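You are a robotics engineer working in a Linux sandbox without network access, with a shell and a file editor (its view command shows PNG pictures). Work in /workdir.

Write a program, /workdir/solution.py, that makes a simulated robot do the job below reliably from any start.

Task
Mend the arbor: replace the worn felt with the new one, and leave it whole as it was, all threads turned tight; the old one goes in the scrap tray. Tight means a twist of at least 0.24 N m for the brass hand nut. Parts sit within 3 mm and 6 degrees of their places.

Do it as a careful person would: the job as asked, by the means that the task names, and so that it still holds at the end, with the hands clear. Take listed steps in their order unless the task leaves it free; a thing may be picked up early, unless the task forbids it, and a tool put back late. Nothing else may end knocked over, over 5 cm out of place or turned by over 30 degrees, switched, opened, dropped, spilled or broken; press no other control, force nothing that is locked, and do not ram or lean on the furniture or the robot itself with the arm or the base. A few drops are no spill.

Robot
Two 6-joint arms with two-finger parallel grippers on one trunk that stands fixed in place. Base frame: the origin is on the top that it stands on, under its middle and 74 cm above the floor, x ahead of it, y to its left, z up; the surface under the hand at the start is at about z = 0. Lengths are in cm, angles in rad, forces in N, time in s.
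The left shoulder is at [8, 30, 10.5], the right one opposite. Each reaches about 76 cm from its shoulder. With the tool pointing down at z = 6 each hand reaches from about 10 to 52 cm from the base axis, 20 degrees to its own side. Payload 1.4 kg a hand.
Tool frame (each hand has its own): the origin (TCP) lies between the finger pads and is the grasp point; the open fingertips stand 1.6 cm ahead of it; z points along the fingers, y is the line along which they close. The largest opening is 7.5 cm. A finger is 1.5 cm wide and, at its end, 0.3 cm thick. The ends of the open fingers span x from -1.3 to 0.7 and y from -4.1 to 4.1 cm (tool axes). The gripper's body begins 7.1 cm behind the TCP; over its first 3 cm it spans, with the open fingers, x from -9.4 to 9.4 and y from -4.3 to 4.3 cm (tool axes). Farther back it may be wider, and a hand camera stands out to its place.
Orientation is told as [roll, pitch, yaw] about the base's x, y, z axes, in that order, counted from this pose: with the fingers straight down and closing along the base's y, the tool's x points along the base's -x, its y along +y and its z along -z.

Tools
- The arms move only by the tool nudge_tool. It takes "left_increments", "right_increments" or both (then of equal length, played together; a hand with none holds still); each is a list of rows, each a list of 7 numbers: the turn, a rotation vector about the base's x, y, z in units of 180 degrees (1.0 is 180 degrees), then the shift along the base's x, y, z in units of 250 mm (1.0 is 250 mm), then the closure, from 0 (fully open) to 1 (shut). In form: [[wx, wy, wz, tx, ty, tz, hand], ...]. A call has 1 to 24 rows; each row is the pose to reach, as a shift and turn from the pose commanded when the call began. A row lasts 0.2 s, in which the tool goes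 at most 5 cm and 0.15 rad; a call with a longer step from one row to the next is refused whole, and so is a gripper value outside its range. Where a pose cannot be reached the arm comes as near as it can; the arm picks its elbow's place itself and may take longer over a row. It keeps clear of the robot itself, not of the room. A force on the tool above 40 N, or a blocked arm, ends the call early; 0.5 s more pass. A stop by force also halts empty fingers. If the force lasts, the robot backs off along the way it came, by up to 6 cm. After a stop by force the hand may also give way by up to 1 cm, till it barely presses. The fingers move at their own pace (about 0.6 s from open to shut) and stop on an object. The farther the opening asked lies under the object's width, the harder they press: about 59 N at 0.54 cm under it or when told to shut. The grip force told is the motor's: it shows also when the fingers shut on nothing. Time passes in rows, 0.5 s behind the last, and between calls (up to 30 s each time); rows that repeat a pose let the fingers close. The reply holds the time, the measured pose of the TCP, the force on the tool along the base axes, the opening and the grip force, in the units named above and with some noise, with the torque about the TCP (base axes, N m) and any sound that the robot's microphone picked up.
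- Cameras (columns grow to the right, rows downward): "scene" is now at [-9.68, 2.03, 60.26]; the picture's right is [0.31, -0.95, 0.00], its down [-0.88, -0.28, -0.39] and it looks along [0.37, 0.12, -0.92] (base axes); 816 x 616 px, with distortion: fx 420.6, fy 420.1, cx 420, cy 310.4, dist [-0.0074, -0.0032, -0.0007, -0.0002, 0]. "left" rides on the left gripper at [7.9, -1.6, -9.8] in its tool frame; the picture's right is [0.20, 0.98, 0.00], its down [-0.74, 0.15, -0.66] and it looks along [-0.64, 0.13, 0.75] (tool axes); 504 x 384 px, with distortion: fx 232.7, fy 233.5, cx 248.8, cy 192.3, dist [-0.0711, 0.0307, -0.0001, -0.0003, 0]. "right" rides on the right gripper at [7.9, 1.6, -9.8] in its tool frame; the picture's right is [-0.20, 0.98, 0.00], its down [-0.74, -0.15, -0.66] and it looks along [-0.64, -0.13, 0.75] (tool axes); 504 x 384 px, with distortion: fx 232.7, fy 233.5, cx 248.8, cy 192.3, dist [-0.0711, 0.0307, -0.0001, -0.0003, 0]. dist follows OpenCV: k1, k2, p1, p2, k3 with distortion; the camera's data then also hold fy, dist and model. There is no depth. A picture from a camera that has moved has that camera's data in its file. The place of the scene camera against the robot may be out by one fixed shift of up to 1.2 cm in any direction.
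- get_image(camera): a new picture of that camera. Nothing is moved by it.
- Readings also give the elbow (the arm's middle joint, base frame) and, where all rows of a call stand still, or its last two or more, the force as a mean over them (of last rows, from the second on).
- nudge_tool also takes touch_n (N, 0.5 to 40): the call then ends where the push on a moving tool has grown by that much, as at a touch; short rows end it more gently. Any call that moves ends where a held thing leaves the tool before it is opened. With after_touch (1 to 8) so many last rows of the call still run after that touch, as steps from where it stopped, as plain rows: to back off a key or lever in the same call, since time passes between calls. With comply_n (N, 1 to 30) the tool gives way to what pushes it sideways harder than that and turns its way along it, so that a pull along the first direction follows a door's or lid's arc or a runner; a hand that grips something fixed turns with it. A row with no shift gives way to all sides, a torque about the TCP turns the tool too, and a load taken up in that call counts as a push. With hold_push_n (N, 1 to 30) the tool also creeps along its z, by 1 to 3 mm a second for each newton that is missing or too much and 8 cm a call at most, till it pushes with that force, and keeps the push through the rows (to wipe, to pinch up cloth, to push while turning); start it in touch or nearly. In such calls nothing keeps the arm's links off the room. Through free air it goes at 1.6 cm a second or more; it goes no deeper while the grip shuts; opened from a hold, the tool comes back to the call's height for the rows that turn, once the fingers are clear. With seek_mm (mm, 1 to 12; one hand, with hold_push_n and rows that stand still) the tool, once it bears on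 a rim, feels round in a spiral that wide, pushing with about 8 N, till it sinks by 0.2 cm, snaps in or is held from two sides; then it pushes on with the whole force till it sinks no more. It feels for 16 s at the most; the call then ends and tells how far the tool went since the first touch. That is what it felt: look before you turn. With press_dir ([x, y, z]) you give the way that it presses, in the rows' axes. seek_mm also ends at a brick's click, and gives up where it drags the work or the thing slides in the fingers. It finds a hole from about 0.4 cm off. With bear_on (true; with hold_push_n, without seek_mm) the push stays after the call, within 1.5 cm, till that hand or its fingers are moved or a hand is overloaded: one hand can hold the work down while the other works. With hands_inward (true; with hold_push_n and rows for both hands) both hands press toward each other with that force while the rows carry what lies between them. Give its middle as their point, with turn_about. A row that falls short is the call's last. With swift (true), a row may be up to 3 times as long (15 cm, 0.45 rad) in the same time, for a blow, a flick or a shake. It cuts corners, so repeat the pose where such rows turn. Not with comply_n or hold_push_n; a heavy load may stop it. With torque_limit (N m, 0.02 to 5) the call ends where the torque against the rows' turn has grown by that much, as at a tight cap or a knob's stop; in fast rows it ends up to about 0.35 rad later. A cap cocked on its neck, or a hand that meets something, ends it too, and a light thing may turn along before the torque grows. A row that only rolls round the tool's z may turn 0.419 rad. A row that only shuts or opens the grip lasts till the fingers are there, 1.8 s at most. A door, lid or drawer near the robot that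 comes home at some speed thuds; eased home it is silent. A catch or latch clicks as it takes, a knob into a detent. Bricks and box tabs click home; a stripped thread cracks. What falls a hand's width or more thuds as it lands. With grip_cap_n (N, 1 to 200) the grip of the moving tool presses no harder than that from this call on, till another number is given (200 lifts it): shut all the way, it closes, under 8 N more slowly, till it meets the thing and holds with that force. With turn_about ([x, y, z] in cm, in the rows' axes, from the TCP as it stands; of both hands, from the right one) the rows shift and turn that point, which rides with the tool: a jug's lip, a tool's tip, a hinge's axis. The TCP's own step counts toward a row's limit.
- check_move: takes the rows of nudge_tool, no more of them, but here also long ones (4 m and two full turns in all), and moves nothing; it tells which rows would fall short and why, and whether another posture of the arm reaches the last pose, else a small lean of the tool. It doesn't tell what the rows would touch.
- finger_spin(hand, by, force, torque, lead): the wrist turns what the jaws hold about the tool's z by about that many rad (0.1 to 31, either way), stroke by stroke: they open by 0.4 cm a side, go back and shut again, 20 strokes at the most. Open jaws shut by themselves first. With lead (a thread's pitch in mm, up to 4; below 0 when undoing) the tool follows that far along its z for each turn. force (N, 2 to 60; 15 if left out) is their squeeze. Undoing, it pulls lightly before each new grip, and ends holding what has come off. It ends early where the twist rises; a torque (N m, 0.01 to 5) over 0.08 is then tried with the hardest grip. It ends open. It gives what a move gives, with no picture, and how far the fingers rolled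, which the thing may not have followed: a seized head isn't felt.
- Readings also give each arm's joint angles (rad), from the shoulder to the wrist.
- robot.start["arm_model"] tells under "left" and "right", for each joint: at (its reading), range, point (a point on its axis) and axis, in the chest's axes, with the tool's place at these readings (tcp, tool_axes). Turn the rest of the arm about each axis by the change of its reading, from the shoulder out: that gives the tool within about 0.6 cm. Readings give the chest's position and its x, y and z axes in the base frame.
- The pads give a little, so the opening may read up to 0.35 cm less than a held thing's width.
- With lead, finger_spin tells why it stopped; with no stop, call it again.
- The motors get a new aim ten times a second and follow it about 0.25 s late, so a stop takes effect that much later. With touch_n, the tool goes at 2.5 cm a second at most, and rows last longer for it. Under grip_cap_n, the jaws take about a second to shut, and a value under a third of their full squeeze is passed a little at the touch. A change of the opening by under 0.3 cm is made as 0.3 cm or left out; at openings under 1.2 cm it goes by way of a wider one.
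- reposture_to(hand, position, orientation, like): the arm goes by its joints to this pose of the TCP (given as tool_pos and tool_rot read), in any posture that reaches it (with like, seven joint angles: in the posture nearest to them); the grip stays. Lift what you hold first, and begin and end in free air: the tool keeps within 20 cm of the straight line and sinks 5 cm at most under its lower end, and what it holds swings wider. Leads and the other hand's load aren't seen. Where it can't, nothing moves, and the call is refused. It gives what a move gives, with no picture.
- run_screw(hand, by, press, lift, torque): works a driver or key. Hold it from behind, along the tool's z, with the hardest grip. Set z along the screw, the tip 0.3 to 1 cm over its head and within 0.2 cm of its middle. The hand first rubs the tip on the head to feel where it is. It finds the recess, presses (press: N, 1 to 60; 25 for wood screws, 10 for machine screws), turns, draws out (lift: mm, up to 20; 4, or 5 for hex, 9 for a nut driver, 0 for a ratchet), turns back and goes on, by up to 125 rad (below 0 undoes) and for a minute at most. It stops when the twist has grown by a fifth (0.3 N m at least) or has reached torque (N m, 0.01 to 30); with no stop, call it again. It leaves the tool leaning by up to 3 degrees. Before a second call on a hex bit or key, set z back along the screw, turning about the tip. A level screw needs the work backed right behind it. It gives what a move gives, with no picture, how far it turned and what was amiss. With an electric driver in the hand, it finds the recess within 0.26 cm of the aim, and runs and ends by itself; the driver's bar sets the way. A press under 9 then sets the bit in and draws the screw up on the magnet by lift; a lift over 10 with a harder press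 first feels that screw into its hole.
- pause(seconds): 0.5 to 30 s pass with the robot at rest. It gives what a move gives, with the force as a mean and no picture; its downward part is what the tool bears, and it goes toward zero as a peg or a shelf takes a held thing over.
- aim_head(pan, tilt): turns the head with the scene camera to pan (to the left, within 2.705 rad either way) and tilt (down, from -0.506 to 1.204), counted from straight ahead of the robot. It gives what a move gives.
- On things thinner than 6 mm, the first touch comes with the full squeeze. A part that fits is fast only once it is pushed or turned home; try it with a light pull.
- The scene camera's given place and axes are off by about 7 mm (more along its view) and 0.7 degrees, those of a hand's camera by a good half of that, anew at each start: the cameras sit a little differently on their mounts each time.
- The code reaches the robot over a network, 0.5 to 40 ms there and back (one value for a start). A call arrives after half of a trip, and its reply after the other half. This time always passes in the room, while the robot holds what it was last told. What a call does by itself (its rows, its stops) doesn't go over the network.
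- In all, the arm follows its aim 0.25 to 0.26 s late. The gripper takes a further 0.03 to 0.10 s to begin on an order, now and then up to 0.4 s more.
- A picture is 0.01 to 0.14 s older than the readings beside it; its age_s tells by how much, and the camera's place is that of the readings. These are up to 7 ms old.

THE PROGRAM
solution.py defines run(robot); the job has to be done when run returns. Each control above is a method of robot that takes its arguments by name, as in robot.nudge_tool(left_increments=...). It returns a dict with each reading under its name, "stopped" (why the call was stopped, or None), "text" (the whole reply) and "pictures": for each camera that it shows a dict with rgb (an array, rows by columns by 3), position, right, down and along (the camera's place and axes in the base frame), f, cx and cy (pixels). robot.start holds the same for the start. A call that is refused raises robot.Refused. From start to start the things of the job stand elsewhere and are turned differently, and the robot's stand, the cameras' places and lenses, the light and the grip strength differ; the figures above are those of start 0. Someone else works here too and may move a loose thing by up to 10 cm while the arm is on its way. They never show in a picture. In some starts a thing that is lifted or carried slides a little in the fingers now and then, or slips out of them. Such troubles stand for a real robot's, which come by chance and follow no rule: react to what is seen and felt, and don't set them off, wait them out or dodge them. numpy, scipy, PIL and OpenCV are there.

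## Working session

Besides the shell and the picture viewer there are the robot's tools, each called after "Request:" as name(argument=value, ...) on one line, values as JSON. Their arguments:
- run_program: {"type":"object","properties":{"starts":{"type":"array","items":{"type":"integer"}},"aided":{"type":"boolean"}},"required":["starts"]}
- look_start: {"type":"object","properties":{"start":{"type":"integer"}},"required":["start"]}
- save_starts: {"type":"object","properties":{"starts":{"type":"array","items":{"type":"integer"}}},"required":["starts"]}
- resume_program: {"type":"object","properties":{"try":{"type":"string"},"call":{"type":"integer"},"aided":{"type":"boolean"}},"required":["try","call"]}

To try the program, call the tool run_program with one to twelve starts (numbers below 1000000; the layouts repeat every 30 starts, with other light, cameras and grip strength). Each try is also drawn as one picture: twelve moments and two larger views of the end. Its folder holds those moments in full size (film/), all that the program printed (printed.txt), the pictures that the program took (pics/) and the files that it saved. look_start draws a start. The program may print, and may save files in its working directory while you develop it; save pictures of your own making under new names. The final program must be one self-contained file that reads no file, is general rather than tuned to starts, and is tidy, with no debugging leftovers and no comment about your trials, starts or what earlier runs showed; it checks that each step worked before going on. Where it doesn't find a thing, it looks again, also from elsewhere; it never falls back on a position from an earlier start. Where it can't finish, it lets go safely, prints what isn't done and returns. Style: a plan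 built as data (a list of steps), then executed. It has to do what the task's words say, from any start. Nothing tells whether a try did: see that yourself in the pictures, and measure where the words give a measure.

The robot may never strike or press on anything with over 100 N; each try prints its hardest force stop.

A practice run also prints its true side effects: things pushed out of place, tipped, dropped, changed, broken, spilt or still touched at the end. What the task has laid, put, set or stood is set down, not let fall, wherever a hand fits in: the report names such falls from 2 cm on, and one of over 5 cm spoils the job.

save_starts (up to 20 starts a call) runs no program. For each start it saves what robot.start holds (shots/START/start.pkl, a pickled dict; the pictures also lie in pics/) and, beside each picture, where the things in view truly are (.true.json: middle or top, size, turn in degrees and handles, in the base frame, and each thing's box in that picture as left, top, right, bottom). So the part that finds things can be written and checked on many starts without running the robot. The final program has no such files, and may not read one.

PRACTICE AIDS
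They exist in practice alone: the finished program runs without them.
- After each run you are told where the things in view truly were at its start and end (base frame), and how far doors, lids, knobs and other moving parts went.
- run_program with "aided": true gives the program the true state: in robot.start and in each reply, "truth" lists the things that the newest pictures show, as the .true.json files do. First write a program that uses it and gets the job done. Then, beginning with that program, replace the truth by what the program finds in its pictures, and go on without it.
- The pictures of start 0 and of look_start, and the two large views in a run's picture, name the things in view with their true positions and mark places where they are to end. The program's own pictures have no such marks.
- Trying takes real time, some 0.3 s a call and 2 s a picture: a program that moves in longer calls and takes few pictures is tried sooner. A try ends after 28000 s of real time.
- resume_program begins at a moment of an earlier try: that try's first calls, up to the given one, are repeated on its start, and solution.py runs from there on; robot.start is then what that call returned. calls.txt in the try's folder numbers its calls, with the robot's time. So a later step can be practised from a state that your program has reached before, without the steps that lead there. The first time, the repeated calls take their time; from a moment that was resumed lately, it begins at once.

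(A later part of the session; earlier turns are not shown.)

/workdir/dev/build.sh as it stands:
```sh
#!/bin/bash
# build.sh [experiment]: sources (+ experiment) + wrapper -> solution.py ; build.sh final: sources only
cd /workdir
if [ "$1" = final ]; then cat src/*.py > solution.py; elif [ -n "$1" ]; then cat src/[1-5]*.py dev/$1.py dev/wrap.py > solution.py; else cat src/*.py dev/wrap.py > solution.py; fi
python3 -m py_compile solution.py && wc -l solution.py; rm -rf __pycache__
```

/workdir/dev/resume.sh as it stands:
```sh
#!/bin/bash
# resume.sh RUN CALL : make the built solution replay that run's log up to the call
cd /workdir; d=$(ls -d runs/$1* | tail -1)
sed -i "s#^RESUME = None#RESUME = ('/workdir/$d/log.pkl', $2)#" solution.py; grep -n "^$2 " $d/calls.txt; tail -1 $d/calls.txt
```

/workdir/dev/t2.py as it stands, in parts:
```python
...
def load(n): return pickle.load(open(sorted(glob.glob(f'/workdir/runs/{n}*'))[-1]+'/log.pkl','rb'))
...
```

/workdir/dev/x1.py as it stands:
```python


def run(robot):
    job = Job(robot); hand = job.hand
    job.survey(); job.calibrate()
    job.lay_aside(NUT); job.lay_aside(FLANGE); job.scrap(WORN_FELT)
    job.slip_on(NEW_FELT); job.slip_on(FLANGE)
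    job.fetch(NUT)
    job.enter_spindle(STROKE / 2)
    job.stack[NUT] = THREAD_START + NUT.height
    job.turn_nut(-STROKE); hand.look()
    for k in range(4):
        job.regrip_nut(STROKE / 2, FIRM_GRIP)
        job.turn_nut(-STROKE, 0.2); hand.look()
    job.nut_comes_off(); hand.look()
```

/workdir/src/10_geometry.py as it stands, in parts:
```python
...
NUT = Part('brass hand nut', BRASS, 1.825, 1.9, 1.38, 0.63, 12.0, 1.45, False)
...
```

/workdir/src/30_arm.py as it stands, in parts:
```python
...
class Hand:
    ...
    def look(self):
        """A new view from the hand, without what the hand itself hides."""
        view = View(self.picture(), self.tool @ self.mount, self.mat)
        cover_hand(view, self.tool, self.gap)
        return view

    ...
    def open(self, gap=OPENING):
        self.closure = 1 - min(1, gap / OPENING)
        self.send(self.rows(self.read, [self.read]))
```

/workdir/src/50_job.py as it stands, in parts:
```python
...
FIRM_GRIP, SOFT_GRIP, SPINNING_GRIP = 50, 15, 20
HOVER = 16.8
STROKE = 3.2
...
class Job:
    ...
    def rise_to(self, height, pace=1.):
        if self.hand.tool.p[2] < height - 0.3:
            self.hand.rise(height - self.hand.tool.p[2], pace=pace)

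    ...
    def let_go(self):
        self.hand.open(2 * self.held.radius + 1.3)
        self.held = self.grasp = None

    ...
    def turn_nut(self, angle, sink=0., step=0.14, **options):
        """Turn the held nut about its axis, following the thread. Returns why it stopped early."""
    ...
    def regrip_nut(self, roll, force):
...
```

```bash
cd /workdir; t=runs/015_start2/trace.txt; grep -n "gauge" $t | awk '{printf "%s ", $3}'; echo; n=$(grep -n "^slip_on new" $t | cut -d: -f1); sed -n "$((n-22)),\$p" $t | cut -c1-175 | sed 's/^ *//'
```

```text
13.90 13.91 14.00 14.07 14.16 14.28 14.35 14.43 14.53 14.62 14.69 14.79 14.88 10.92 11.94 14.79 14.72 14.62 14.53 
#118 pic left
arbor [-0.15 -0.06  0.05] tilt[ 0.3 -0.1] [(0.87, 245)] tool [17.87  6.5  10.71]
#119 t224 n11 d [ 0.04 -0.3   0.04] w-0.00 -> [19.05  6.54 10.97] yaw-1.143 F [-0.3, 0.9, 0.0] Mz 0.01 gap 7.49
#120 pic left
arbor [-0.06 -0.04  0.04] tilt[ 0.2 -0.1] [(0.86, 243)] tool [17.96  6.22 10.74]
#121 t226 n1 d [0. 0. 0.] w0.00 -> [19.09  6.43 11.01] yaw-1.147 F [2.7, -1.6, 2.7] Mz -0.1 gap 5.3
lift_off
#122 t228 n8 d [-0.03  0.06  6.06] w-0.00 -> [19.01  6.63 16.99] yaw-1.148 F [-2.1, 5.4, -4.6] Mz -0.07 gap 5.69
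#123 pic left [('worn ', [18.9, 7.1, 15.7], 0)]
grasp [-0.02  0.   -0.16] tilt[0.2 0.1] [(0.84, 116)]
come_over ([ 14.32 -10.87   0.  ]) 0.40
travel [ 14.32 -10.87   7.5    0.  ]
#125 t230 n9 d [ -4.29 -17.11  -9.3 ] w-0.26 -> [ 14.78 -10.47   7.86] yaw-1.405 F [-0.8, 3.6, 0.1] Mz -0.01 gap 5.69
come_over = [ 14.32 -10.87   2.9 ]
#126 pic left [('worn ', [15.1, -9.7, 6.0], 1)]
grasp [-0.03  0.   -0.15] tilt[0.2 0.1] [(0.88, 116)]
find ORANGE [ 15.51 -11.61  -0.63] tilt[0.2 0.2] [(0.88, 64), (0.56, 59), (0.54, 57), (0.16, 43)]
set_down [ 15.51 -11.61   2.9 ]
#127 t232 n3 d [ 1.15 -0.81 -3.91] w0.00 -> [ 15.74 -11.48   4.1 ] yaw-1.409 F [0.6, -4.5, 1.2] Mz -0.03 gap 5.69
#128 t233 n5 d [-0.02  0.23 -1.26] w0.00 -> [ 15.76 -11.25   3.47] yaw-1.408 F [-1.1, 2.5, 2.7] Mz 0.0 gap 5.69
#129 t234 n1 d [0. 0. 0.] w0.00 -> [ 15.68 -11.21   2.9 ] yaw-1.410 F [0.3, -0.1, 0.5] Mz -0.03 gap 7.1
#130 t235 n4 d [-0.01  0.05  4.84] w-0.00 -> [ 15.75 -11.01   7.26] yaw-1.411 F [-0.5, 1.3, 0.1] Mz -0.03 gap 7.1
slip_on new felt
pick_up new felt
#131 t236 n1 d [0. 0. 0.] w0.00 -> [ 15.78 -11.05   7.46] yaw-1.410 F [-0.2, 2.2, -0.7] Mz 0.01 gap 7.49
travel [24.05 17.65  7.5   0.95]
#133 t240 n17 d [ 9.71 29.31  0.3 ] w1.72 -> [25.66 18.2   7.77] yaw0.307 F [-1.9, 0.6, -0.6] Mz 0.0 gap 7.49
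#134 pic left [('worn ', [16.0, -10.4, 1.7], 0)]
find CREAM [24.2  18.17  2.24] tilt[ 0.1 -0.1] [(0.97, 116)]
find BRASS None [(0.08, 120)]
find CREAM [24.2  18.17  2.24] tilt[ 0.1 -0.1] [(0.97, 116)]
#135 t244 n14 d [-0.12  0.55 -3.22] w0.00 -> [25.4  18.84  4.49] yaw0.311 F [0.3, 0.4, -0.2] Mz -0.01 gap 7.49
#136 pic left
find CREAM [24.12 18.14  2.22] tilt[ 0.1 -0.2] [(0.97, 116), (0.03, 65)]
find BRASS None [(0.03, 94)]
find CREAM [24.12 18.14  2.22] tilt[ 0.1 -0.2] [(0.97, 116)]
#137 t246 n4 d [ 0.06 -0.13 -2.25] w-0.00 -> [25.56 18.66  2.42] yaw0.311 F [0.7, -0.6, 1.4] Mz -0.02 gap 7.49
#138 pic left
find CREAM [24.08 18.06  2.25] tilt[ 0.2 -0.1] [(0.97, 115)]
find BRASS None [(0.04, 112)]
find CREAM [24.08 18.06  2.25] tilt[ 0.2 -0.1] [(0.97, 115)]
#139 t249 n11 d [-0.12 -0.04 -0.18] w-0.00 -> [25.35 18.6   2.09] yaw0.305 F [0.3, 0.2, 0.1] Mz -0.01 gap 7.49
#140 t251 n1 d [0. 0. 0.] w0.00 -> [25.27 18.56  2.1 ] yaw0.307 F [2.9, -0.7, 0.3] Mz -0.06 gap 5.34
#141 t252 n6 d [-0.06  0.02  5.66] w-0.00 -> [25.22 18.72  7.62] yaw0.302 F [0.2, 0.5, -1.8] Mz -0.02 gap 5.19
#142 pic left [('new f', [25.4, 18.9, 6.8], 0)]
grasp [-0.32  0.01 -0.3 ] tilt[-0.2 -0.1] [(0.88, 116)]
enter_spindle 0
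travel (18.09,6.14,17.10,0)
#143 t256 n13 d [ -6.28 -12.13   9.72] w-1.45 -> [19.09  6.39 17.5 ] yaw-1.138 F [1.6, -1.3, 1.6] Mz -0.03 gap 5.19
#144 pic left [('new f', [19.0, 6.6, 16.3], 0)]
grasp [-0.32  0.01 -0.29] tilt[-0.  -0.3] [(0.88, 116)]
arbor [-0.02 -0.04  0.01] tilt[ 0.2 -0.1] [(0.98, 173)] tool [18.06  5.98 17.25]
#145 t259 n12 d [-0.07  0.38 -1.28] w-0.01 -> [19.02  6.83 16.15] yaw-1.149 F [0.1, 0.7, 0.3] Mz -0.01 gap 5.19
#146 pic left [('new f', [18.9, 7.1, 15.0], 1)]
grasp [-0.32  0.01 -0.3 ] tilt[ 0.1 -0.4] [(0.91, 116)]
arbor [0.02 0.   0.01] tilt[ 0.1 -0.1] [(0.99, 158)] tool [17.96  6.43 15.89]
#147 t263 n16 d [ 0.   -0.01 -0.95] w0.00 -> [19.05  6.81 15.61] yaw-1.147 F [0.6, -1.1, 2.2] Mz 0.05 gap 5.19
#148 pic left [('new f', [19.0, 7.1, 14.5], 0)]
grasp [-0.32  0.01 -0.3 ] tilt[ 0.  -0.4] [(0.9, 116)]
arbor [-0.02 -0.04 -0.05] tilt[ 0.1 -0. ] [(0.99, 155)] tool [17.97  6.42 15.34]
#149 t264 n3 d [-0.01  0.01  1.  ] w-0.00 -> [18.96  6.97 16.17] yaw-1.149 F [-0.2, 1.0, -2.6] Mz 0.0 gap 5.19
#150 pic left [('new f', [18.9, 7.2, 15.0], 0)]
grasp [-0.32  0.   -0.3 ] tilt[ 0.  -0.5] [(0.91, 116)]
arbor [-0.03  0.01  0.02] tilt[ 0.1 -0.1] [(0.99, 154)] tool [17.91  6.58 15.94]
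#151 t267 n11 d [ 0.03 -0.16  0.03] w0.01 -> [19.01  6.7  16.21] yaw-1.143 F [0.8, 0.1, 0.2] Mz 0.01 gap 5.19
#152 pic left [('new f', [18.9, 6.9, 15.1], 1)]
grasp [-0.32  0.   -0.3 ] tilt[-0.  -0.5] [(0.9, 116)]
arbor [-0.01  0.02  0.03] tilt[ 0.1 -0.1] [(0.99, 159)] tool [17.97  6.3  15.98]
#153 t270 n11 d [-0.01  0.12  0.  ] w-0.00 -> [18.99  6.84 16.28] yaw-1.143 F [-0.7, 0.3, 0.2] Mz 0.04 gap 5.19
#154 pic left [('new f', [18.9, 7.1, 15.1], 1)]
grasp [-0.32  0.   -0.3 ] tilt[ 0.  -0.5] [(0.91, 116)]
arbor [0.01 0.01 0.  ] tilt[ 0.1 -0.1] [(0.95, 157)] tool [17.92  6.45 16.04]
#155 t272 n11 d [ 0.06 -0.04 -0.08] w-0.00 -> [19.03  6.83 16.17] yaw-1.143 F [0.7, -0.5, 0.6] Mz 0.02 gap 5.19
#156 pic left [('new f', [19.0, 7.1, 15.0], 0)]
grasp [-0.32  0.   -0.3 ] tilt[-0.  -0.5] [(0.9, 116)]
arbor [-0.03 -0.   -0.02] tilt[ 0.1 -0.1] [(0.99, 158)] tool [17.97  6.44 15.9 ]
#157 t276 n16 d [ 0.   -0.01 -0.95] w0.00 -> [19.07  6.78 15.22] yaw-1.143 F [2.0, -2.9, 2.1] Mz 0.02 gap 5.19
#158 pic left [('new f', [19.0, 7.0, 14.1], 0)]
grasp [-0.33  0.   -0.3 ] tilt[-0.  -0.6] [(0.89, 116)]
arbor [-0.03 -0.03  0.01] tilt[ 0.1 -0. ] [(0.97, 153)] tool [17.98  6.37 14.97]
#159 t279 n12 d [-0.02  0.02 -4.47] w-0.00 -> [18.98  6.66 10.84] yaw-1.148 F [2.2, -4.4, 2.1] Mz 0.05 gap 5.73
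#160 t280 n1 d [0. 0. 0.] w0.00 -> [19.05  6.77 10.84] yaw-1.147 F [0.7, -1.0, 0.0] Mz 0.02 gap 7.14
#161 t281 n3 d [-0.02  0.04  3.83] w0.00 -> [19.06  6.91 14.53] yaw-1.147 F [1.1, -3.2, -0.4] Mz 0.04 gap 7.14
#162 pic left [('new f', [19.0, 7.0, 9.7], 0)]
arbor [-0.03  0.06  0.02] tilt[ 0.1 -0.1] [(0.92, 120)] tool [17.98  6.53 14.25]
gauge 10.92 [(0.84, 116)]
#163 t282 n2 d [-0.01  0.02  2.54] w0.00 -> [18.94  7.02 17.23] yaw-1.147 F [-1.4, 2.6, -1.7] Mz -0.04 gap 7.14
slip_on steel flange
pick_up steel flange
#164 t283 n1 d [0. 0. 0.] w0.00 -> [18.97  6.92 17.24] yaw-1.149 F [-0.1, 1.5, -1.1] Mz -0.03 gap 7.49
travel [29.   -1.5   7.5  -1.14]
#166 t286 n11 d [10.72 -8.39 -9.38] w-0.97 -> [29.68 -1.59  7.85] yaw-2.117 F [1.3, -3.2, 1.3] Mz 0.06 gap 7.49
#167 pic left
find STEEL [29.11 -1.32  1.11] tilt[0. 0.] [(0.96, 93)]
find STEEL [29.11 -1.32  1.11] tilt[0. 0.] [(0.96, 93), (0.3, 44)]
#168 t290 n15 d [ 0.44  0.21 -4.29] w0.00 -> [30.07 -1.29  3.47] yaw-2.121 F [-3.4, 6.5, -1.1] Mz -0.07 gap 7.49
#169 pic left
find STEEL [28.85 -1.41  1.13] tilt[ 0.1 -0. ] [(0.88, 120), (0.18, 33), (0.02, 43), (0.19, 32)]
find STEEL [28.85 -1.41  1.13] tilt[ 0.1 -0. ] [(0.88, 120)]
#170 t293 n11 d [-0.24 -0.19  0.12] w0.00 -> [29.93 -1.51  3.52] yaw-2.110 F [-0.3, -0.3, 0.5] Mz 0.02 gap 7.49
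#171 pic left
find STEEL [28.99 -1.38  1.16] tilt[0.1 0. ] [(0.9, 119), (0.27, 120), (0.15, 27)]
find STEEL [28.99 -1.38  1.16] tilt[0.1 0. ] [(0.9, 119)]
#172 t294 n3 d [ 0.03  0.09 -1.28] w-0.01 -> [29.8  -1.46  2.45] yaw-2.117 F [-3.6, 7.5, -0.7] Mz -0.04 gap 7.49
#173 pic left
find STEEL [28.85 -1.41  1.14] tilt[-0. -0.] [(0.89, 120), (0.1, 61), (0.13, 47), (0.04, 69)]
find STEEL [28.85 -1.41  1.14] tilt[-0. -0.] [(0.89, 120)]
#174 t296 n1 d [0. 0. 0.] w0.00 -> [29.9  -1.43  2.3 ] yaw-2.122 F [-0.2, 0.3, 0.5] Mz 0.01 gap 4.1
#175 t298 n6 d [-0.03  0.05  5.56] w0.00 -> [29.79 -1.27  7.2 ] yaw-2.121 F [0.1, 0.2, -2.1] Mz 0.0 gap 4.1
#176 pic left [('steel', [29.8, -0.5, 5.4], 1)]
grasp [-0.23  0.01  0.88] tilt[ 0.6 -0.1] [(0.88, 121)]
enter_spindle 0
travel (18.09,6.14,17.10,0)
#177 t302 n15 d [-10.64   7.71  10.15] w0.98 -> [19.32  6.17 17.83] yaw-1.142 F [-0.1, 0.0, -0.8] Mz 0.01 gap 4.1
#178 pic left [('steel', [19.2, 6.5, 16.2], 1)]
grasp [-0.22  0.01  0.87] tilt[ 0.4 -0.1] [(0.92, 121)]
arbor [-0.02  0.06  0.05] tilt[0.2 0.1] [(0.94, 203)] tool [18.3   5.78 17.6 ]
#179 t304 n12 d [-0.25  0.62 -1.83] w-0.00 -> [19.04  6.98 16.05] yaw-1.144 F [0.4, -3.6, 0.6] Mz 0.03 gap 4.1
#180 pic left [('steel', [18.9, 7.3, 14.5], 0)]
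grasp [-0.23  0.02  0.89] tilt[ 0.6 -0.1] [(0.93, 121)]
arbor [ 0.05 -0.    0.01] tilt[0.1 0.2] [(0.92, 190)] tool [17.99  6.57 15.81]
#181 t307 n11 d [ 0.05 -0.19 -0.06] w0.00 -> [19.11  6.69 16.  ] yaw-1.143 F [-0.2, 0.2, -0.7] Mz 0.01 gap 4.1
#182 pic left [('steel', [19.0, 7.0, 14.4], 0)]
grasp [-0.24  0.02  0.9 ] tilt[ 0.6 -0.1] [(0.91, 121)]
arbor [0.   0.04 0.05] tilt[0.1 0.1] [(0.94, 191)] tool [18.08  6.3  15.77]
#183 t310 n11 d [-0.07  0.11  0.03] w0.00 -> [19.05  6.77 16.  ] yaw-1.143 F [-0.5, -1.7, -0.9] Mz -0.03 gap 4.1
#184 pic left [('steel', [18.9, 7.1, 14.5], 0)]
grasp [-0.23  0.02  0.89] tilt[ 0.7 -0.1] [(0.94, 121)]
arbor [-0.03  0.04  0.02] tilt[0.2 0.1] [(0.93, 188)] tool [18.01  6.38 15.77]
#185 t314 n16 d [ 0.   -0.01 -0.95] w0.00 -> [19.11  6.75 15.13] yaw-1.142 F [0.1, -2.3, -0.9] Mz 0.01 gap 4.1
#186 pic left [('steel', [19.0, 7.1, 13.6], 0)]
grasp [-0.23  0.02  0.89] tilt[ 0.5 -0.1] [(0.88, 121)]
arbor [-0.04  0.04  0.04] tilt[0.2 0.1] [(0.95, 187)] tool [18.05  6.35 14.89]
#187 t316 n6 d [-0.07 -0.03 -2.1 ] w-0.00 -> [19.04  6.63 13.16] yaw-1.143 F [0.9, -0.9, 0.2] Mz -0.03 gap 4.1
#188 t317 n1 d [0. 0. 0.] w0.00 -> [19.02  6.66 13.08] yaw-1.143 F [1.7, -0.4, -0.6] Mz 0.0 gap 5.62
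#189 t318 n2 d [-0.01  0.03  2.68] w-0.00 -> [18.89  6.9  15.77] yaw-1.143 F [-0.6, 2.6, -2.8] Mz 0.0 gap 5.62
#190 pic left [('steel', [19.0, 7.0, 11.5], 0)]
arbor [-0.09  0.02  0.09] tilt[0.1 0.1] [(0.94, 215)] tool [17.83  6.51 15.52]
gauge 11.94 [(0.6, 120)]
#191 t318 n1 d [-0.01  0.01  1.28] w-0.00 -> [18.89  6.86 17.09] yaw-1.143 F [-1.3, 2.7, -1.5] Mz -0.04 gap 5.62
pick_up brass hand nut
#192 t320 n1 d [0. 0. 0.] w0.00 -> [18.9   6.87 17.1 ] yaw-1.143 F [0.3, 0.6, -0.8] Mz 0.0 gap 7.49
travel [14.   19.5   7.5   0.76]
#194 t323 n13 d [-3.49 13.36 -9.34] w0.94 -> [15.4  20.32  7.86] yaw-0.204 F [-0.3, -1.4, 1.8] Mz 0.01 gap 7.49
#195 pic left
find BRASS [13.86 19.77  1.54] tilt[-0.1 -0.1] [(0.93, 121)]
find BRASS [13.86 19.77  1.54] tilt[-0.1 -0.1] [(0.93, 121)]
#196 t326 n15 d [-0.19  0.24 -4.  ] w0.00 -> [15.19 20.52  3.69] yaw-0.203 F [0.8, -0.2, -1.0] Mz -0.02 gap 7.49
#197 pic left
find BRASS [13.74 19.73  1.66] tilt[-0.  -0.1] [(0.97, 118)]
find BRASS [13.74 19.73  1.66] tilt[-0.  -0.1] [(0.97, 118)]
#198 t329 n11 d [-0.08 -0.03  0.28] w-0.00 -> [15.12 20.48  3.99] yaw-0.202 F [-1.0, -0.3, 0.0] Mz 0.04 gap 7.49
#199 pic left
find BRASS [13.79 19.76  1.65] tilt[-0.1 -0. ] [(0.96, 118)]
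find BRASS [13.78 19.76  1.65] tilt[-0.1 -0. ] [(0.96, 118)]
#200 t331 n4 d [ 0.05  0.03 -2.  ] w-0.00 -> [15.26 20.44  2.14] yaw-0.206 F [0.6, -1.0, 0.4] Mz 0.01 gap 7.49
#201 pic left
find BRASS [13.76 19.71  1.66] tilt[-0.1 -0.1] [(0.97, 116)]
find BRASS [13.76 19.71  1.66] tilt[-0.1 -0.1] [(0.97, 116)]
#202 t333 n1 d [0. 0. 0.] w0.00 -> [15.12 20.51  2.03] yaw-0.208 F [0.9, -1.0, 0.7] Mz -0.06 gap 3.47
#203 t335 n6 d [-0.06  0.05  5.73] w0.00 -> [15.08 20.6   7.49] yaw-0.206 F [0.4, 0.5, -3.0] Mz 0.0 gap 3.47
#204 pic left [('brass', [15.0, 20.7, 6.4], 0)]
grasp [-0.16  0.01  0.21] tilt[ 0.1 -0.1] [(0.91, 116)]
enter_spindle 1.60
travel (18.09,6.14,17.10,1.60)
#205 t337 n7 d [  3.88 -13.89   9.89] w0.66 -> [19.03  6.69 17.39] yaw0.454 F [-1.6, 3.7, -4.8] Mz -0.07 gap 3.47
#206 pic left [('brass', [19.1, 7.0, 16.2], 0)]
grasp [-0.19  0.03  0.24] tilt[ 0.3 -0.2] [(0.91, 116)]
arbor [-0.03  0.03 -0.03] tilt[0.2 0.2] [(0.84, 275)] tool [18.22  6.17 17.12]
#207 t340 n12 d [-0.24 -0.06 -1.25] w0.00 -> [18.85  6.64 16.2 ] yaw0.457 F [-0.4, -1.2, -0.3] Mz 0.01 gap 3.47
#208 pic left [('brass', [18.9, 6.9, 14.9], 1)]
grasp [-0.2   0.03  0.26] tilt[ 0.5 -0.2] [(0.95, 116)]
arbor [ 0.02  0.02 -0.05] tilt[0.2 0.3] [(0.84, 259)] tool [18.03  6.12 15.89]
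#209 t344 n16 d [ 0.01 -0.01 -0.95] w0.00 -> [18.88  6.64 15.47] yaw0.459 F [1.7, -0.9, 0.7] Mz 0.01 gap 3.47
#210 pic left [('brass', [18.9, 7.0, 14.2], 1)]
grasp [-0.19  0.03  0.24] tilt[ 0.4 -0.2] [(0.92, 116)]
arbor [-0.   -0.01 -0.02] tilt[0.2 0.3] [(0.84, 255)] tool [18.05  6.13 15.18]
turn_nut -3.20
#211 t349 n23 d [ 0.21 -0.04  0.03] w3.08 -> [19.02  6.23 15.47] yaw-2.730 F [1.0, -0.7, -0.4] Mz 0.11 gap 3.47
#212 pic left [('brass', [19.0, 7.0, 13.9], 0)]
regrip_nut 1.60 50
#213 t350 n1 d [0. 0. 0.] w0.00 -> [19.    6.26 15.49] yaw-2.730 F [0.4, -1.4, 1.3] Mz 0.03 gap 4.95
#214 t355 n23 d [-0.18  0.33 -0.16] w-3.10 -> [18.73  6.81 15.29] yaw0.436 F [2.4, -3.5, 2.7] Mz -0.06 gap 4.95
#215 pic left
arbor [ 0.04  0.01 -0.07] tilt[0.1 0.2] [(0.81, 266)] tool [17.89  6.28 14.99]
gauge 14.79 [(0.9, 116)]
#216 t356 n1 d [ 0.11 -0.14 -0.11] w0.02 -> [18.81  6.77 15.16] yaw0.457 F [-0.9, 0.4, -1.7] Mz -0.07 gap 4.95
#217 t357 n1 d [0. 0. 0.] w0.00 -> [18.92  6.7  15.15] yaw0.461 F [0.8, -1.0, 1.2] Mz 0.01 gap 3.47
turn_nut -3.20 0.20
#218 t362 n23 d [ 0.16 -0.14 -0.18] w3.08 -> [19.14  6.28 15.38] yaw-2.733 F [1.6, -3.1, 5.0] Mz 0.04 gap 3.43
#219 pic left [('brass', [19.0, 7.0, 13.8], 0)]
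regrip_nut 1.60 50
#220 t363 n1 d [0. 0. 0.] w0.00 -> [19.16  6.33 15.38] yaw-2.737 F [2.1, -1.8, 2.2] Mz 0.04 gap 4.95
#221 t368 n23 d [-0.33  0.27 -0.21] w-3.09 -> [18.76  6.83 14.79] yaw0.452 F [-1.4, 0.6, 0.3] Mz 0.01 gap 4.95
#222 pic left
arbor [ 0.08  0.04 -0.1 ] tilt[0.2 0.2] [(0.83, 265)] tool [17.91  6.31 14.51]
gauge 14.72 [(0.95, 116)]
#223 t369 n1 d [ 0.16 -0.14  0.25] w0.01 -> [18.9  6.7 15. ] yaw0.456 F [-0.3, 0.2, -1.3] Mz 0.0 gap 4.95
#224 t370 n1 d [0. 0. 0.] w0.00 -> [18.86  6.65 14.99] yaw0.457 F [-2.5, 4.7, -0.5] Mz -0.04 gap 3.43
turn_nut -3.20 0.20
#225 t376 n23 d [ 0.14 -0.14 -0.17] w3.08 -> [19.11  6.24 15.19] yaw-2.740 F [3.3, -6.0, 6.3] Mz 0.08 gap 3.43
#226 pic left [('brass', [19.0, 7.0, 13.7], 0)]
regrip_nut 1.60 50
#227 t377 n1 d [0. 0. 0.] w0.00 -> [19.12  6.27 15.17] yaw-2.738 F [0.4, -2.0, 2.0] Mz -0.01 gap 4.95
#228 t382 n23 d [-0.27  0.33 -0.07] w-3.09 -> [18.71  6.78 14.78] yaw0.452 F [2.3, -2.8, 1.4] Mz -0.07 gap 4.95
#229 pic left
arbor [ 0.02  0.04 -0.08] tilt[0.2 0.2] [(0.83, 263)] tool [17.85  6.26 14.47]
gauge 14.62 [(0.91, 116)]
#230 t383 n1 d [ 0.17 -0.1   0.21] w0.01 -> [18.8   6.84 15.04] yaw0.459 F [-1.9, 3.1, -2.8] Mz -0.06 gap 4.95
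#231 t384 n1 d [0. 0. 0.] w0.00 -> [18.91  6.68 15.05] yaw0.460 F [2.9, -3.4, 2.8] Mz -0.02 gap 3.43
turn_nut -3.20 0.20
#232 t389 n23 d [ 0.13 -0.15 -0.18] w3.08 -> [19.15  6.26 15.22] yaw-2.738 F [1.7, -4.2, 5.1] Mz 0.07 gap 3.43
#233 pic left [('brass', [19.0, 7.0, 13.6], 0)]
regrip_nut 1.60 50
#234 t390 n1 d [0. 0. 0.] w0.00 -> [19.13  6.43 15.01] yaw-2.737 F [0.1, -0.3, 0.8] Mz 0.01 gap 4.95
#235 t395 n23 d [-0.27  0.18 -0.01] w-3.09 -> [18.78  6.81 14.83] yaw0.452 F [0.8, -1.9, 0.5] Mz -0.06 gap 4.95
#236 pic left
arbor [ 0.03  0.04 -0.07] tilt[0.2 0.2] [(0.84, 263)] tool [17.88  6.28 14.52]
gauge 14.53 [(0.95, 116)]
#237 t396 n1 d [ 0.15 -0.13  0.08] w0.01 -> [18.87  6.8  14.91] yaw0.457 F [-0.8, 1.1, -1.3] Mz -0.03 gap 4.95
#238 t397 n1 d [0. 0. 0.] w0.00 -> [18.92  6.69 14.93] yaw0.461 F [0.3, 1.1, -0.3] Mz -0.05 gap 3.47
turn_nut -3.20 0.20
#239 t402 n23 d [ 0.12 -0.16 -0.18] w3.08 -> [19.13  6.28 15.14] yaw-2.737 F [0.7, -2.9, 5.5] Mz 0.12 gap 3.43
#240 pic left
nut_comes_off
#241 t403 n3 d [-0.    0.01  0.6 ] w0.00 -> [19.12  6.33 15.15] yaw-2.736 F [0.1, 2.5, -3.5] Mz -0.04 gap 3.43
#242 t404 n2 d [ 0.   -0.01 -0.6 ] w-0.00 -> [19.11  6.26 15.13] yaw-2.737 F [1.3, -3.6, 4.9] Mz 0.02 gap 3.43
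nut_comes_off = False
#243 pic left
```

```bash
cd /workdir; cat >> dev/x1.py <<'EOF'
    for k in range(10):
        job.regrip_nut(STROKE / 2, FIRM_GRIP)
        if job.stack[NUT] < 14.02: break
        if job.turn_nut(-STROKE, 0.1, torque_limit=0.2): break
    for k in range(3):
        if job.turn_nut(-STROKE, 0., 0.07, torque_limit=0.15): break
        job.regrip_nut(STROKE / 2, FIRM_GRIP)
    hand.look()
    job.regrip_nut(0.8, 200)
    for k in range(14):
        job.turn_nut(-0.04, 0., 0.02)
        if hand.moment[2] > 0.9: break
    hand.look()
    job.let_go(); job.rise_to(HOVER)
EOF
dev/build.sh x1; dev/resume.sh 015 243
```

```text
1244 solution.py
243:243 404.3 s get_image
243 404.3 s get_image
```

Request:
resume_program(try="015_start2", call=243, aided=true)

```text
start 2: the program ran to its end; ended at 567 s after 73 calls; force stops 0; side effects: none; picture: runs/016_start2/film.png
truly, at the start (base frame, cm): new felt middle [25.6, 18.8, 1.3], turned -44.0 degrees; steel flange middle [19.0, 7.0, 11.5], turned -90.0 degrees; brass hand nut middle [19.0, 7.0, 12.9], turned -90.0 degrees; worn felt middle [19.0, 7.0, 9.7], turned -90.0 degrees; tray top [15.0, -10.0, 0.4], turned -90.0 degrees; gauge holder middle [23.0, 50.0, 2.4], turned -90.0 degrees; black clamp knob middle [9.0, 45.0, 1.1], turned 90.0 degrees; leaflet middle [45.6, 4.5, 13.3], turned -90.0 degrees; blue gauge arm middle [10.4, 53.0, 1.2], turned -86.0 degrees; scrap tray middle [15.0, -10.0, 1.5], turned -90.0 degrees; leaflet middle [41.9, 68.0, 13.3], turned -90.0 degrees; granite gauge stand middle [18.0, 68.0, 9.1], turned -90.0 degrees
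truly, at the end (base frame, cm): new felt middle [19.0, 7.0, 9.6], turned -127.0 degrees; steel flange middle [19.0, 7.0, 11.4], turned -93.0 degrees; brass hand nut middle [19.0, 7.0, 12.9], turned 176.0 degrees; worn felt middle [16.0, -10.4, 1.7], turned -105.0 degrees; tray top [15.0, -10.0, 0.4], turned -90.0 degrees; scrap tray middle [15.0, -10.0, 1.5], turned -90.0 degrees; leaflet middle [45.6, 4.5, 13.3], turned -90.0 degrees; black clamp knob middle [9.0, 45.0, 1.1], turned 90.0 degrees
calls 317 real 177 cpu 16 troubles []
```

```bash
cd /workdir; t=runs/016_start2/trace.txt; grep -n "gauge" $t | awk '{printf "%s ", $3}'; echo; n=$(grep -n "#270 " $t | cut -d: -f1); sed -n "$n,\$p" $t | grep -v "^turn_nut -0.04"| cut -c1-260 | sed 's/^ *//'; cat runs/016_start2/printed.txt; ls runs/016_start2
```

```text
13.90 13.91 14.00 14.07 14.16 14.28 14.35 14.43 14.53 14.62 14.69 14.79 14.88 10.92 11.94 14.79 14.72 14.62 14.53 14.43 14.34 14.26 14.18 14.09 14.00 13.89 13.82 13.86 
#270 pic left [('brass', [19.0, 7.0, 13.2], 0)]
arbor [ 0.02  0.01 -0.04] tilt[0.2 0.2] [(0.81, 258)] tool [17.93  6.43 13.96]
gauge 14.09 [(0.91, 115)]
#271 t481 n1 d [ 0.06 -0.3   0.22] w0.01 -> [18.84  6.78 14.46] yaw0.464 F [-2.6, 3.4, -3.4] Mz -0.1 gap 4.95
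#272 t482 n1 d [0. 0. 0.] w0.00 -> [18.91  6.69 14.49] yaw0.464 F [-0.4, 1.0, -0.6] Mz -0.03 gap 3.47
turn_nut -3.20 0.10
#273 t488 n23 d [ 0.11 -0.17 -0.09] w3.08 -> [19.03  6.23 14.69] yaw-2.735 F [0.4, 0.5, 0.4] Mz 0.13 gap 3.43
regrip_nut 1.60 50
#274 t489 n1 d [0. 0. 0.] w0.00 -> [19.06  6.36 14.5 ] yaw-2.737 F [0.4, -0.8, 0.5] Mz -0.03 gap 4.95
#275 t494 n23 d [-0.17  0.28 -0.04] w-3.09 -> [18.72  6.76 14.27] yaw0.450 F [-0.6, 2.9, -2.7] Mz -0.1 gap 4.95
#276 pic left [('brass', [19.0, 7.0, 13.1], 0)]
arbor [-0.09 -0.04 -0.05] tilt[0.3 0.2] [(0.81, 262)] tool [17.78  6.18 13.99]
gauge 14.00 [(0.91, 116)]
#277 t495 n1 d [ 0.14 -0.1   0.1 ] w0.01 -> [18.9   6.75 14.34] yaw0.462 F [-1.4, 1.2, -0.9] Mz -0.03 gap 4.95
#278 t496 n1 d [0. 0. 0.] w0.00 -> [18.99  6.69 14.41] yaw0.464 F [0.5, 0.2, 0.0] Mz -0.02 gap 3.47
turn_nut -3.20 0.00 0.07
#279 t503 n24 d [ 0.06  0.07 -0.13] w-1.67 -> [19.09  6.55 14.45] yaw-1.195 F [-0.1, 2.1, 0.0] Mz 0.05 gap 3.43
#280 t508 n22 d [ 0.05 -0.24  0.14] w-1.53 -> [19.07  6.23 14.59] yaw-2.730 F [1.3, -3.1, 2.9] Mz 0.09 gap 3.43
regrip_nut 1.60 50
#281 t509 n1 d [0. 0. 0.] w0.00 -> [19.09  6.3  14.6 ] yaw-2.737 F [0.4, -1.7, 1.2] Mz 0.02 gap 4.95
#282 t515 n23 d [-0.21  0.33 -0.22] w-3.09 -> [18.85  6.82 14.17] yaw0.454 F [3.7, -3.2, 1.8] Mz -0.03 gap 4.95
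#283 pic left [('brass', [19.0, 7.0, 13.0], 0)]
arbor [-0.02 -0.   -0.03] tilt[0.1 0.2] [(0.78, 262)] tool [17.95  6.28 13.89]
gauge 13.89 [(0.94, 115)]
#284 t516 n1 d [ 0.01 -0.17  0.12] w0.00 -> [18.89  6.83 14.18] yaw0.464 F [-2.5, 2.7, -3.1] Mz 0.06 gap 4.95
#285 t517 n1 d [0. 0. 0.] w0.00 -> [18.95  6.7  14.27] yaw0.464 F [1.1, -1.2, 0.7] Mz -0.03 gap 3.47
turn_nut -3.20 0.00 0.07
#286 t524 n24 d [ 0.06  0.07 -0.13] w-1.67 -> [19.08  6.54 14.28] yaw-1.196 F [-0.7, 0.9, 0.8] Mz 0.06 gap 3.43
#287 t530 n22 d [ 0.05 -0.24  0.14] w-1.53 -> [19.03  6.2  14.42] yaw-2.731 F [1.9, -2.8, 0.8] Mz 0.09 gap 3.43
regrip_nut 1.60 50
#288 t531 n1 d [0. 0. 0.] w0.00 -> [19.02  6.37 14.4 ] yaw-2.737 F [1.1, -0.5, 0.6] Mz 0.04 gap 4.95
#289 t536 n23 d [-0.13  0.27 -0.04] w-3.09 -> [18.84  6.74 14.33] yaw0.448 F [0.3, -0.9, 0.4] Mz -0.05 gap 4.95
#290 pic left [('steel', [19.0, 7.0, 11.4], 0), ('brass', [19.0, 7.0, 12.9], 0)]
arbor [-0.02  0.01 -0.06] tilt[0.2 0.2] [(0.83, 262)] tool [17.94  6.17 14.04]
gauge 13.82 [(0.93, 115)]
#291 t537 n1 d [ 0.04 -0.06 -0.13] w0.01 -> [18.86  6.79 14.23] yaw0.459 F [0.6, -2.1, 1.1] Mz 0.0 gap 4.95
#292 t538 n1 d [0. 0. 0.] w0.00 -> [18.9   6.67 14.22] yaw0.463 F [-1.0, 1.0, -0.1] Mz 0.04 gap 3.43
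turn_nut -3.20 0.00 0.07
#293 t546 n24 d [ 0.06  0.06 -0.13] w-1.67 -> [19.07  6.61 14.29] yaw-1.159 F [0.1, -0.1, 0.2] Mz -0.02 gap 3.43 stopped in row 24 (left hand): the torque grew by the amount asked; the commanded pose is now the measured one
turn_nut = stopped in row 24 (left hand): the torque grew by the amount asked; the commanded pose is now the measured one
#294 pic left [('new f', [19.0, 7.0, 9.6], 0)]
regrip_nut 0.80 200
#295 t547 n1 d [0. 0. 0.] w0.00 -> [19.08  6.62 14.3 ] yaw-1.157 F [-0.6, -0.4, 0.7] Mz 0.0 gap 4.95
#296 t549 n6 d [-0.19  0.1  -0.02] w0.81 -> [18.87  6.6  14.22] yaw-0.348 F [0.8, -2.6, -0.2] Mz -0.07 gap 4.95
#297 pic left
arbor [-0.02 -0.03  0.02] tilt[0.3 0.1] [(0.79, 262)] tool [17.83  6.04 14.  ]
gauge 13.86 [(0.95, 110)]
#298 t550 n1 d [0.17 0.16 0.03] w0.01 -> [18.98  6.82 14.16] yaw-0.339 F [-0.1, -1.9, 0.8] Mz -0.01 gap 4.95
#299 t551 n1 d [0. 0. 0.] w0.00 -> [18.95  6.77 14.17] yaw-0.337 F [-0.9, 1.1, 1.0] Mz 0.05 gap 3.51
#300 t552 n2 d [ 0.  0. -0.] w-0.04 -> [18.9   6.79 14.19] yaw-0.344 F [-1.4, 1.3, 0.0] Mz 0.31 gap 3.51
#301 t553 n2 d [ 0.  0. -0.] w-0.04 -> [18.86  6.75 14.22] yaw-0.356 F [-0.7, 0.7, -0.3] Mz 0.51 gap 3.51
#302 t554 n2 d [ 0.  0. -0.] w-0.04 -> [18.88  6.7  14.26] yaw-0.389 F [-1.3, -0.4, -0.3] Mz 0.51 gap 3.51
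#303 t555 n2 d [ 0.  0. -0.] w-0.04 -> [18.95  6.7  14.27] yaw-0.445 F [0.7, -0.2, -0.1] Mz 0.42 gap 3.51
#304 t556 n2 d [ 0.  0. -0.] w-0.04 -> [19.    6.69 14.32] yaw-0.494 F [-1.2, -1.2, -0.4] Mz 0.28 gap 3.47
#305 t557 n2 d [ 0.  0. -0.] w-0.04 -> [19.05  6.67 14.32] yaw-0.545 F [-1.6, 0.3, -0.3] Mz 0.24 gap 3.47
#306 t558 n2 d [ 0.  0. -0.] w-0.04 -> [19.13  6.66 14.3 ] yaw-0.588 F [-0.5, -2.2, 3.5] Mz 0.22 gap 3.47
#307 t559 n2 d [ 0.  0. -0.] w-0.04 -> [19.11  6.63 14.32] yaw-0.640 F [-2.3, 5.1, 0.5] Mz 0.18 gap 3.43
#308 t560 n2 d [ 0.  0. -0.] w-0.04 -> [19.14  6.57 14.34] yaw-0.658 F [5.2, -3.4, 3.2] Mz 0.21 gap 3.43
#309 t561 n2 d [ 0.  0. -0.] w-0.04 -> [19.16  6.53 14.33] yaw-0.712 F [0.7, -2.6, 1.2] Mz 0.1 gap 3.43
#310 t562 n2 d [ 0. -0. -0.] w-0.04 -> [19.2   6.62 14.35] yaw-0.742 F [1.0, -3.7, 3.4] Mz 0.41 gap 3.43
#311 t563 n2 d [ 0. -0. -0.] w-0.04 -> [19.17  6.51 14.33] yaw-0.794 F [-1.8, 1.0, 1.2] Mz 0.13 gap 3.43
#312 t564 n2 d [ 0. -0. -0.] w-0.04 -> [19.19  6.52 14.34] yaw-0.839 F [-1.0, -0.9, -0.4] Mz 0.11 gap 3.43
#313 t565 n2 d [ 0. -0. -0.] w-0.04 -> [19.17  6.48 14.34] yaw-0.881 F [-0.8, 0.8, -0.2] Mz 0.11 gap 3.43
#314 pic left
#315 t566 n1 d [0. 0. 0.] w0.00 -> [19.11  6.7  14.37] yaw-0.890 F [-0.2, 0.1, 0.9] Mz 0.04 gap 4.91
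#316 t567 n3 d [-0.01  0.02  2.66] w0.00 -> [18.96  6.98 16.9 ] yaw-0.896 F [-0.4, 1.4, -2.2] Mz 0.04 gap 4.91
calls 317 real 177 cpu 16 troubles []
calls.txt
film
film.png
log.pkl
pics
printed.txt
solution.py
trace.txt
```

```bash
cd /workdir; python3 - <<'EOF'
import pickle,numpy as np
L=pickle.load(open('runs/016_start2/log.pkl','rb'))
last=None
for i,(n,kw,r) in enumerate(L):
    if n=='nudge_tool': last=r
    if n=='get_image' and (i>204 or i<30) and last:
        T={t['name']:t for t in r['truth']}
        print(i,'tool yaw %.0f'%np.degrees(last['left_tool_rot'][2]),[(k[:5],T[k]['yaw'],T[k]['foot_top_z']) for k in ('brass hand nut','steel flange','new felt') if k in T])
for i in (293,299,300,301,302,305,313): print(i,L[i][2]['left_gripper_force'],L[i][2]['left_moment'],L[i][2]['left_joint angles'])
print(L[301][2]['text'])
print(L[314][2]['truth'][:6])
EOF
```

```text
4 tool yaw -63 [('brass', -90.0, [12.0, 13.9]), ('steel', -90.0, [10.9, 12.0]), ('new f', -44.0, [0.0, 2.5])]
5 tool yaw -63 [('brass', -90.0, [12.0, 13.9]), ('steel', -90.0, [10.9, 12.0]), ('new f', -44.0, [0.0, 2.5])]
7 tool yaw 15 [('brass', -90.0, [12.0, 13.9]), ('steel', -90.0, [10.9, 12.0]), ('new f', -44.0, [0.0, 2.5])]
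9 tool yaw -145 [('brass', -90.0, [12.0, 13.9]), ('steel', -90.0, [10.9, 12.0]), ('new f', -44.0, [0.0, 2.5])]
12 tool yaw -157 [('brass', -90.0, [12.0, 13.9]), ('steel', -90.0, [10.9, 12.0]), ('new f', -44.0, [0.0, 2.5])]
14 tool yaw -157 [('brass', -90.0, [12.0, 13.9]), ('steel', -90.0, [10.9, 12.0]), ('new f', -44.0, [0.0, 2.5])]
20 tool yaw -156 [('brass', 93.0, [12.1, 14.0]), ('steel', -90.0, [10.9, 12.0]), ('new f', -44.0, [0.0, 2.5])]
26 tool yaw -157 [('brass', -84.0, [12.2, 14.1]), ('steel', -90.0, [10.9, 12.0]), ('new f', -44.0, [0.0, 2.5])]
206 tool yaw 26 [('brass', -69.0, [15.2, 17.1]), ('steel', -93.0, [10.9, 12.0]), ('new f', -127.0, [8.4, 10.9])]
208 tool yaw 26 [('brass', -69.0, [14.0, 15.9]), ('steel', -93.0, [10.9, 12.0]), ('new f', -127.0, [8.4, 10.9])]
210 tool yaw 26 [('brass', -69.0, [13.2, 15.2]), ('steel', -93.0, [10.9, 12.0]), ('new f', -127.0, [8.4, 10.9])]
212 tool yaw -156 [('brass', 107.0, [13.0, 14.9]), ('steel', -93.0, [10.9, 12.0]), ('new f', -127.0, [8.4, 10.9])]
215 tool yaw 25 [('brass', 108.0, [13.0, 14.9]), ('steel', -93.0, [10.9, 12.0]), ('new f', -127.0, [8.4, 10.9])]
219 tool yaw -157 [('brass', -77.0, [12.9, 14.8]), ('steel', -93.0, [10.9, 12.0]), ('new f', -127.0, [8.4, 10.9])]
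222 tool yaw 26 [('brass', -78.0, [12.9, 14.8]), ('steel', -93.0, [10.9, 12.0]), ('new f', -127.0, [8.4, 10.9])]
226 tool yaw -157 [('brass', 100.0, [12.8, 14.7]), ('steel', -93.0, [10.9, 12.0]), ('new f', -127.0, [8.4, 10.9])]
229 tool yaw 26 [('brass', 101.0, [12.8, 14.7]), ('steel', -93.0, [10.9, 12.0]), ('new f', -127.0, [8.4, 10.9])]
233 tool yaw -157 [('brass', -80.0, [12.7, 14.6]), ('steel', -93.0, [10.9, 12.0]), ('new f', -127.0, [8.4, 10.9])]
236 tool yaw 26 [('brass', -80.0, [12.7, 14.6]), ('steel', -93.0, [10.9, 12.0]), ('new f', -127.0, [8.4, 10.9])]
240 tool yaw -157 [('brass', 100.0, [12.6, 14.5]), ('steel', -93.0, [10.9, 12.0]), ('new f', -127.0, [8.4, 10.9])]
243 tool yaw -157 [('brass', 100.0, [12.6, 14.5]), ('steel', -93.0, [10.9, 12.0]), ('new f', -127.0, [8.4, 10.9])]
246 tool yaw 26 [('brass', 100.0, [12.6, 14.5]), ('steel', -93.0, [10.9, 12.0]), ('new f', -127.0, [8.4, 10.9])]
252 tool yaw 26 [('brass', -80.0, [12.5, 14.4]), ('steel', -93.0, [10.9, 12.0]), ('new f', -127.0, [8.4, 10.9])]
258 tool yaw 26 [('brass', 100.0, [12.4, 14.3]), ('steel', -93.0, [10.9, 12.0]), ('new f', -127.0, [8.4, 10.9])]
264 tool yaw 26 [('brass', -80.0, [12.3, 14.2]), ('steel', -93.0, [10.9, 12.0]), ('new f', -127.0, [8.4, 10.9])]
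270 tool yaw 26 [('brass', 99.0, [12.3, 14.2]), ('steel', -93.0, [10.9, 12.0]), ('new f', -127.0, [8.4, 10.9])]
276 tool yaw 26 [('brass', -81.0, [12.2, 14.1]), ('steel', -93.0, [10.9, 12.0]), ('new f', -127.0, [8.4, 10.9])]
283 tool yaw 26 [('brass', 101.0, [12.1, 14.0]), ('steel', -93.0, [10.9, 12.0]), ('new f', -127.0, [8.4, 10.9])]
290 tool yaw 26 [('brass', -79.0, [12.0, 13.9]), ('steel', -93.0, [10.9, 12.0]), ('new f', -127.0, [8.4, 10.9])]
294 tool yaw -66 [('brass', -170.0, [12.0, 13.9]), ('steel', -93.0, [10.9, 12.0]), ('new f', -127.0, [8.4, 10.9])]
297 tool yaw -20 [('brass', -170.0, [12.0, 13.9]), ('steel', -93.0, [10.9, 12.0]), ('new f', -127.0, [8.4, 10.9])]
314 tool yaw -50 [('brass', 176.0, [11.9, 13.8]), ('steel', -93.0, [10.8, 11.9]), ('new f', -127.0, [8.4, 10.9])]
293 44.5 [0.19, -0.13, -0.02] [1.077, 0.113, 0.0, 1.628, 1.358, 1.573, -0.082]
299 58.5 [-0.41, -0.06, 0.05] [0.965, 0.082, 0.0, 1.669, 1.363, 1.571, 0.628]
300 58.7 [0.0, -0.01, 0.31] [0.965, 0.087, 0.0, 1.665, 1.367, 1.566, 0.621]
301 57.6 [0.04, 0.09, 0.51] [0.972, 0.089, 0.0, 1.662, 1.368, 1.573, 0.616]
302 57.9 [0.19, -0.01, 0.51] [0.974, 0.089, 0.0, 1.66, 1.367, 1.571, 0.585]
305 56.3 [0.27, -0.07, 0.24] [0.99, 0.103, 0.0, 1.641, 1.365, 1.571, 0.445]
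313 53.4 [0.32, -0.03, 0.11] [1.037, 0.115, 0.0, 1.623, 1.358, 1.574, 0.155]
t: 553.3
left_tool_pos: [18.86, 6.75, 14.22]
left_tool_rot: [-0.012, -0.019, -0.356]
left_force: [-0.7, 0.7, -0.3]
left_moment: [0.04, 0.09, 0.51]
left_finger_gap: 3.51
left_gripper_force: 57.6
left_joint angles: [0.972, 0.089, 0.0, 1.662, 1.368, 1.573, 0.616]
left_elbow: [8.5, 26.39, 36.83]
right_tool_pos: [39.74, -29.71, 12.49]
right_tool_rot: [0.004, 0.03, 0.002]
right_force: [0.1, 0.1, -0.1]
right_moment: [0.0, -0.01, 0.02]
right_finger_gap: 7.49
right_gripper_force: 0.1
right_joint angles: [0.007, 0.459, 0.0, 1.264, 1.449, 1.567, 0.005]
right_elbow: [19.7, -29.92, 34.21]
left joints allow a turn about the tool's z of: [2.793, -1.571]
chest position: [0.01, 0.0, 10.51]
chest axes: [[1.0, 0.0, 0.0], [0.0, 1.0, 0.0], [0.0, 0.0, 1.0]]
head pan, tilt: [-0.019, 1.136]
[{'name': 'new felt', 'centre': [19.0, 7.0, 9.6], 'size': [5.8, 5.8, 2.5], 'yaw': -127.0, 'tilt': 0, 'foot_top_z': [8.4, 10.9]}, {'name': 'steel flange', 'centre': [19.0, 7.0, 11.4], 'size': [4.2, 4.2, 1.1], 'yaw': -93.0, 'tilt': 0, 'foot_top_z': [10.8, 11.9]}, {'name': 'brass hand nut', 'centre': [19.0, 7.0, 12.9], 'size': [3.6, 3.6, 1.9], 'yaw': 176.0, 'tilt': 0, 'foot_top_z': [11.9, 13.8]}, {'name': 'worn felt', 'centre': [16.0, -10.4, 1.7], 'size': [5.8, 5.8, 2.5], 'yaw': -105.0, 'tilt': 0, 'foot_top_z': [0.4, 2.9]}, {'name': 'tray', 'top': [15.0, -10.0, 0.4], 'size': [11.4, 12.4], 'yaw': -90.0}, {'name': 'scrap tray', 'centre': [15.0, -10.0, 1.5], 'size': [12.0, 13.0, 3.0], 'yaw': -90.0, 'tilt': 0, 'foot_top_z': [0.0, 3.0]}]
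```

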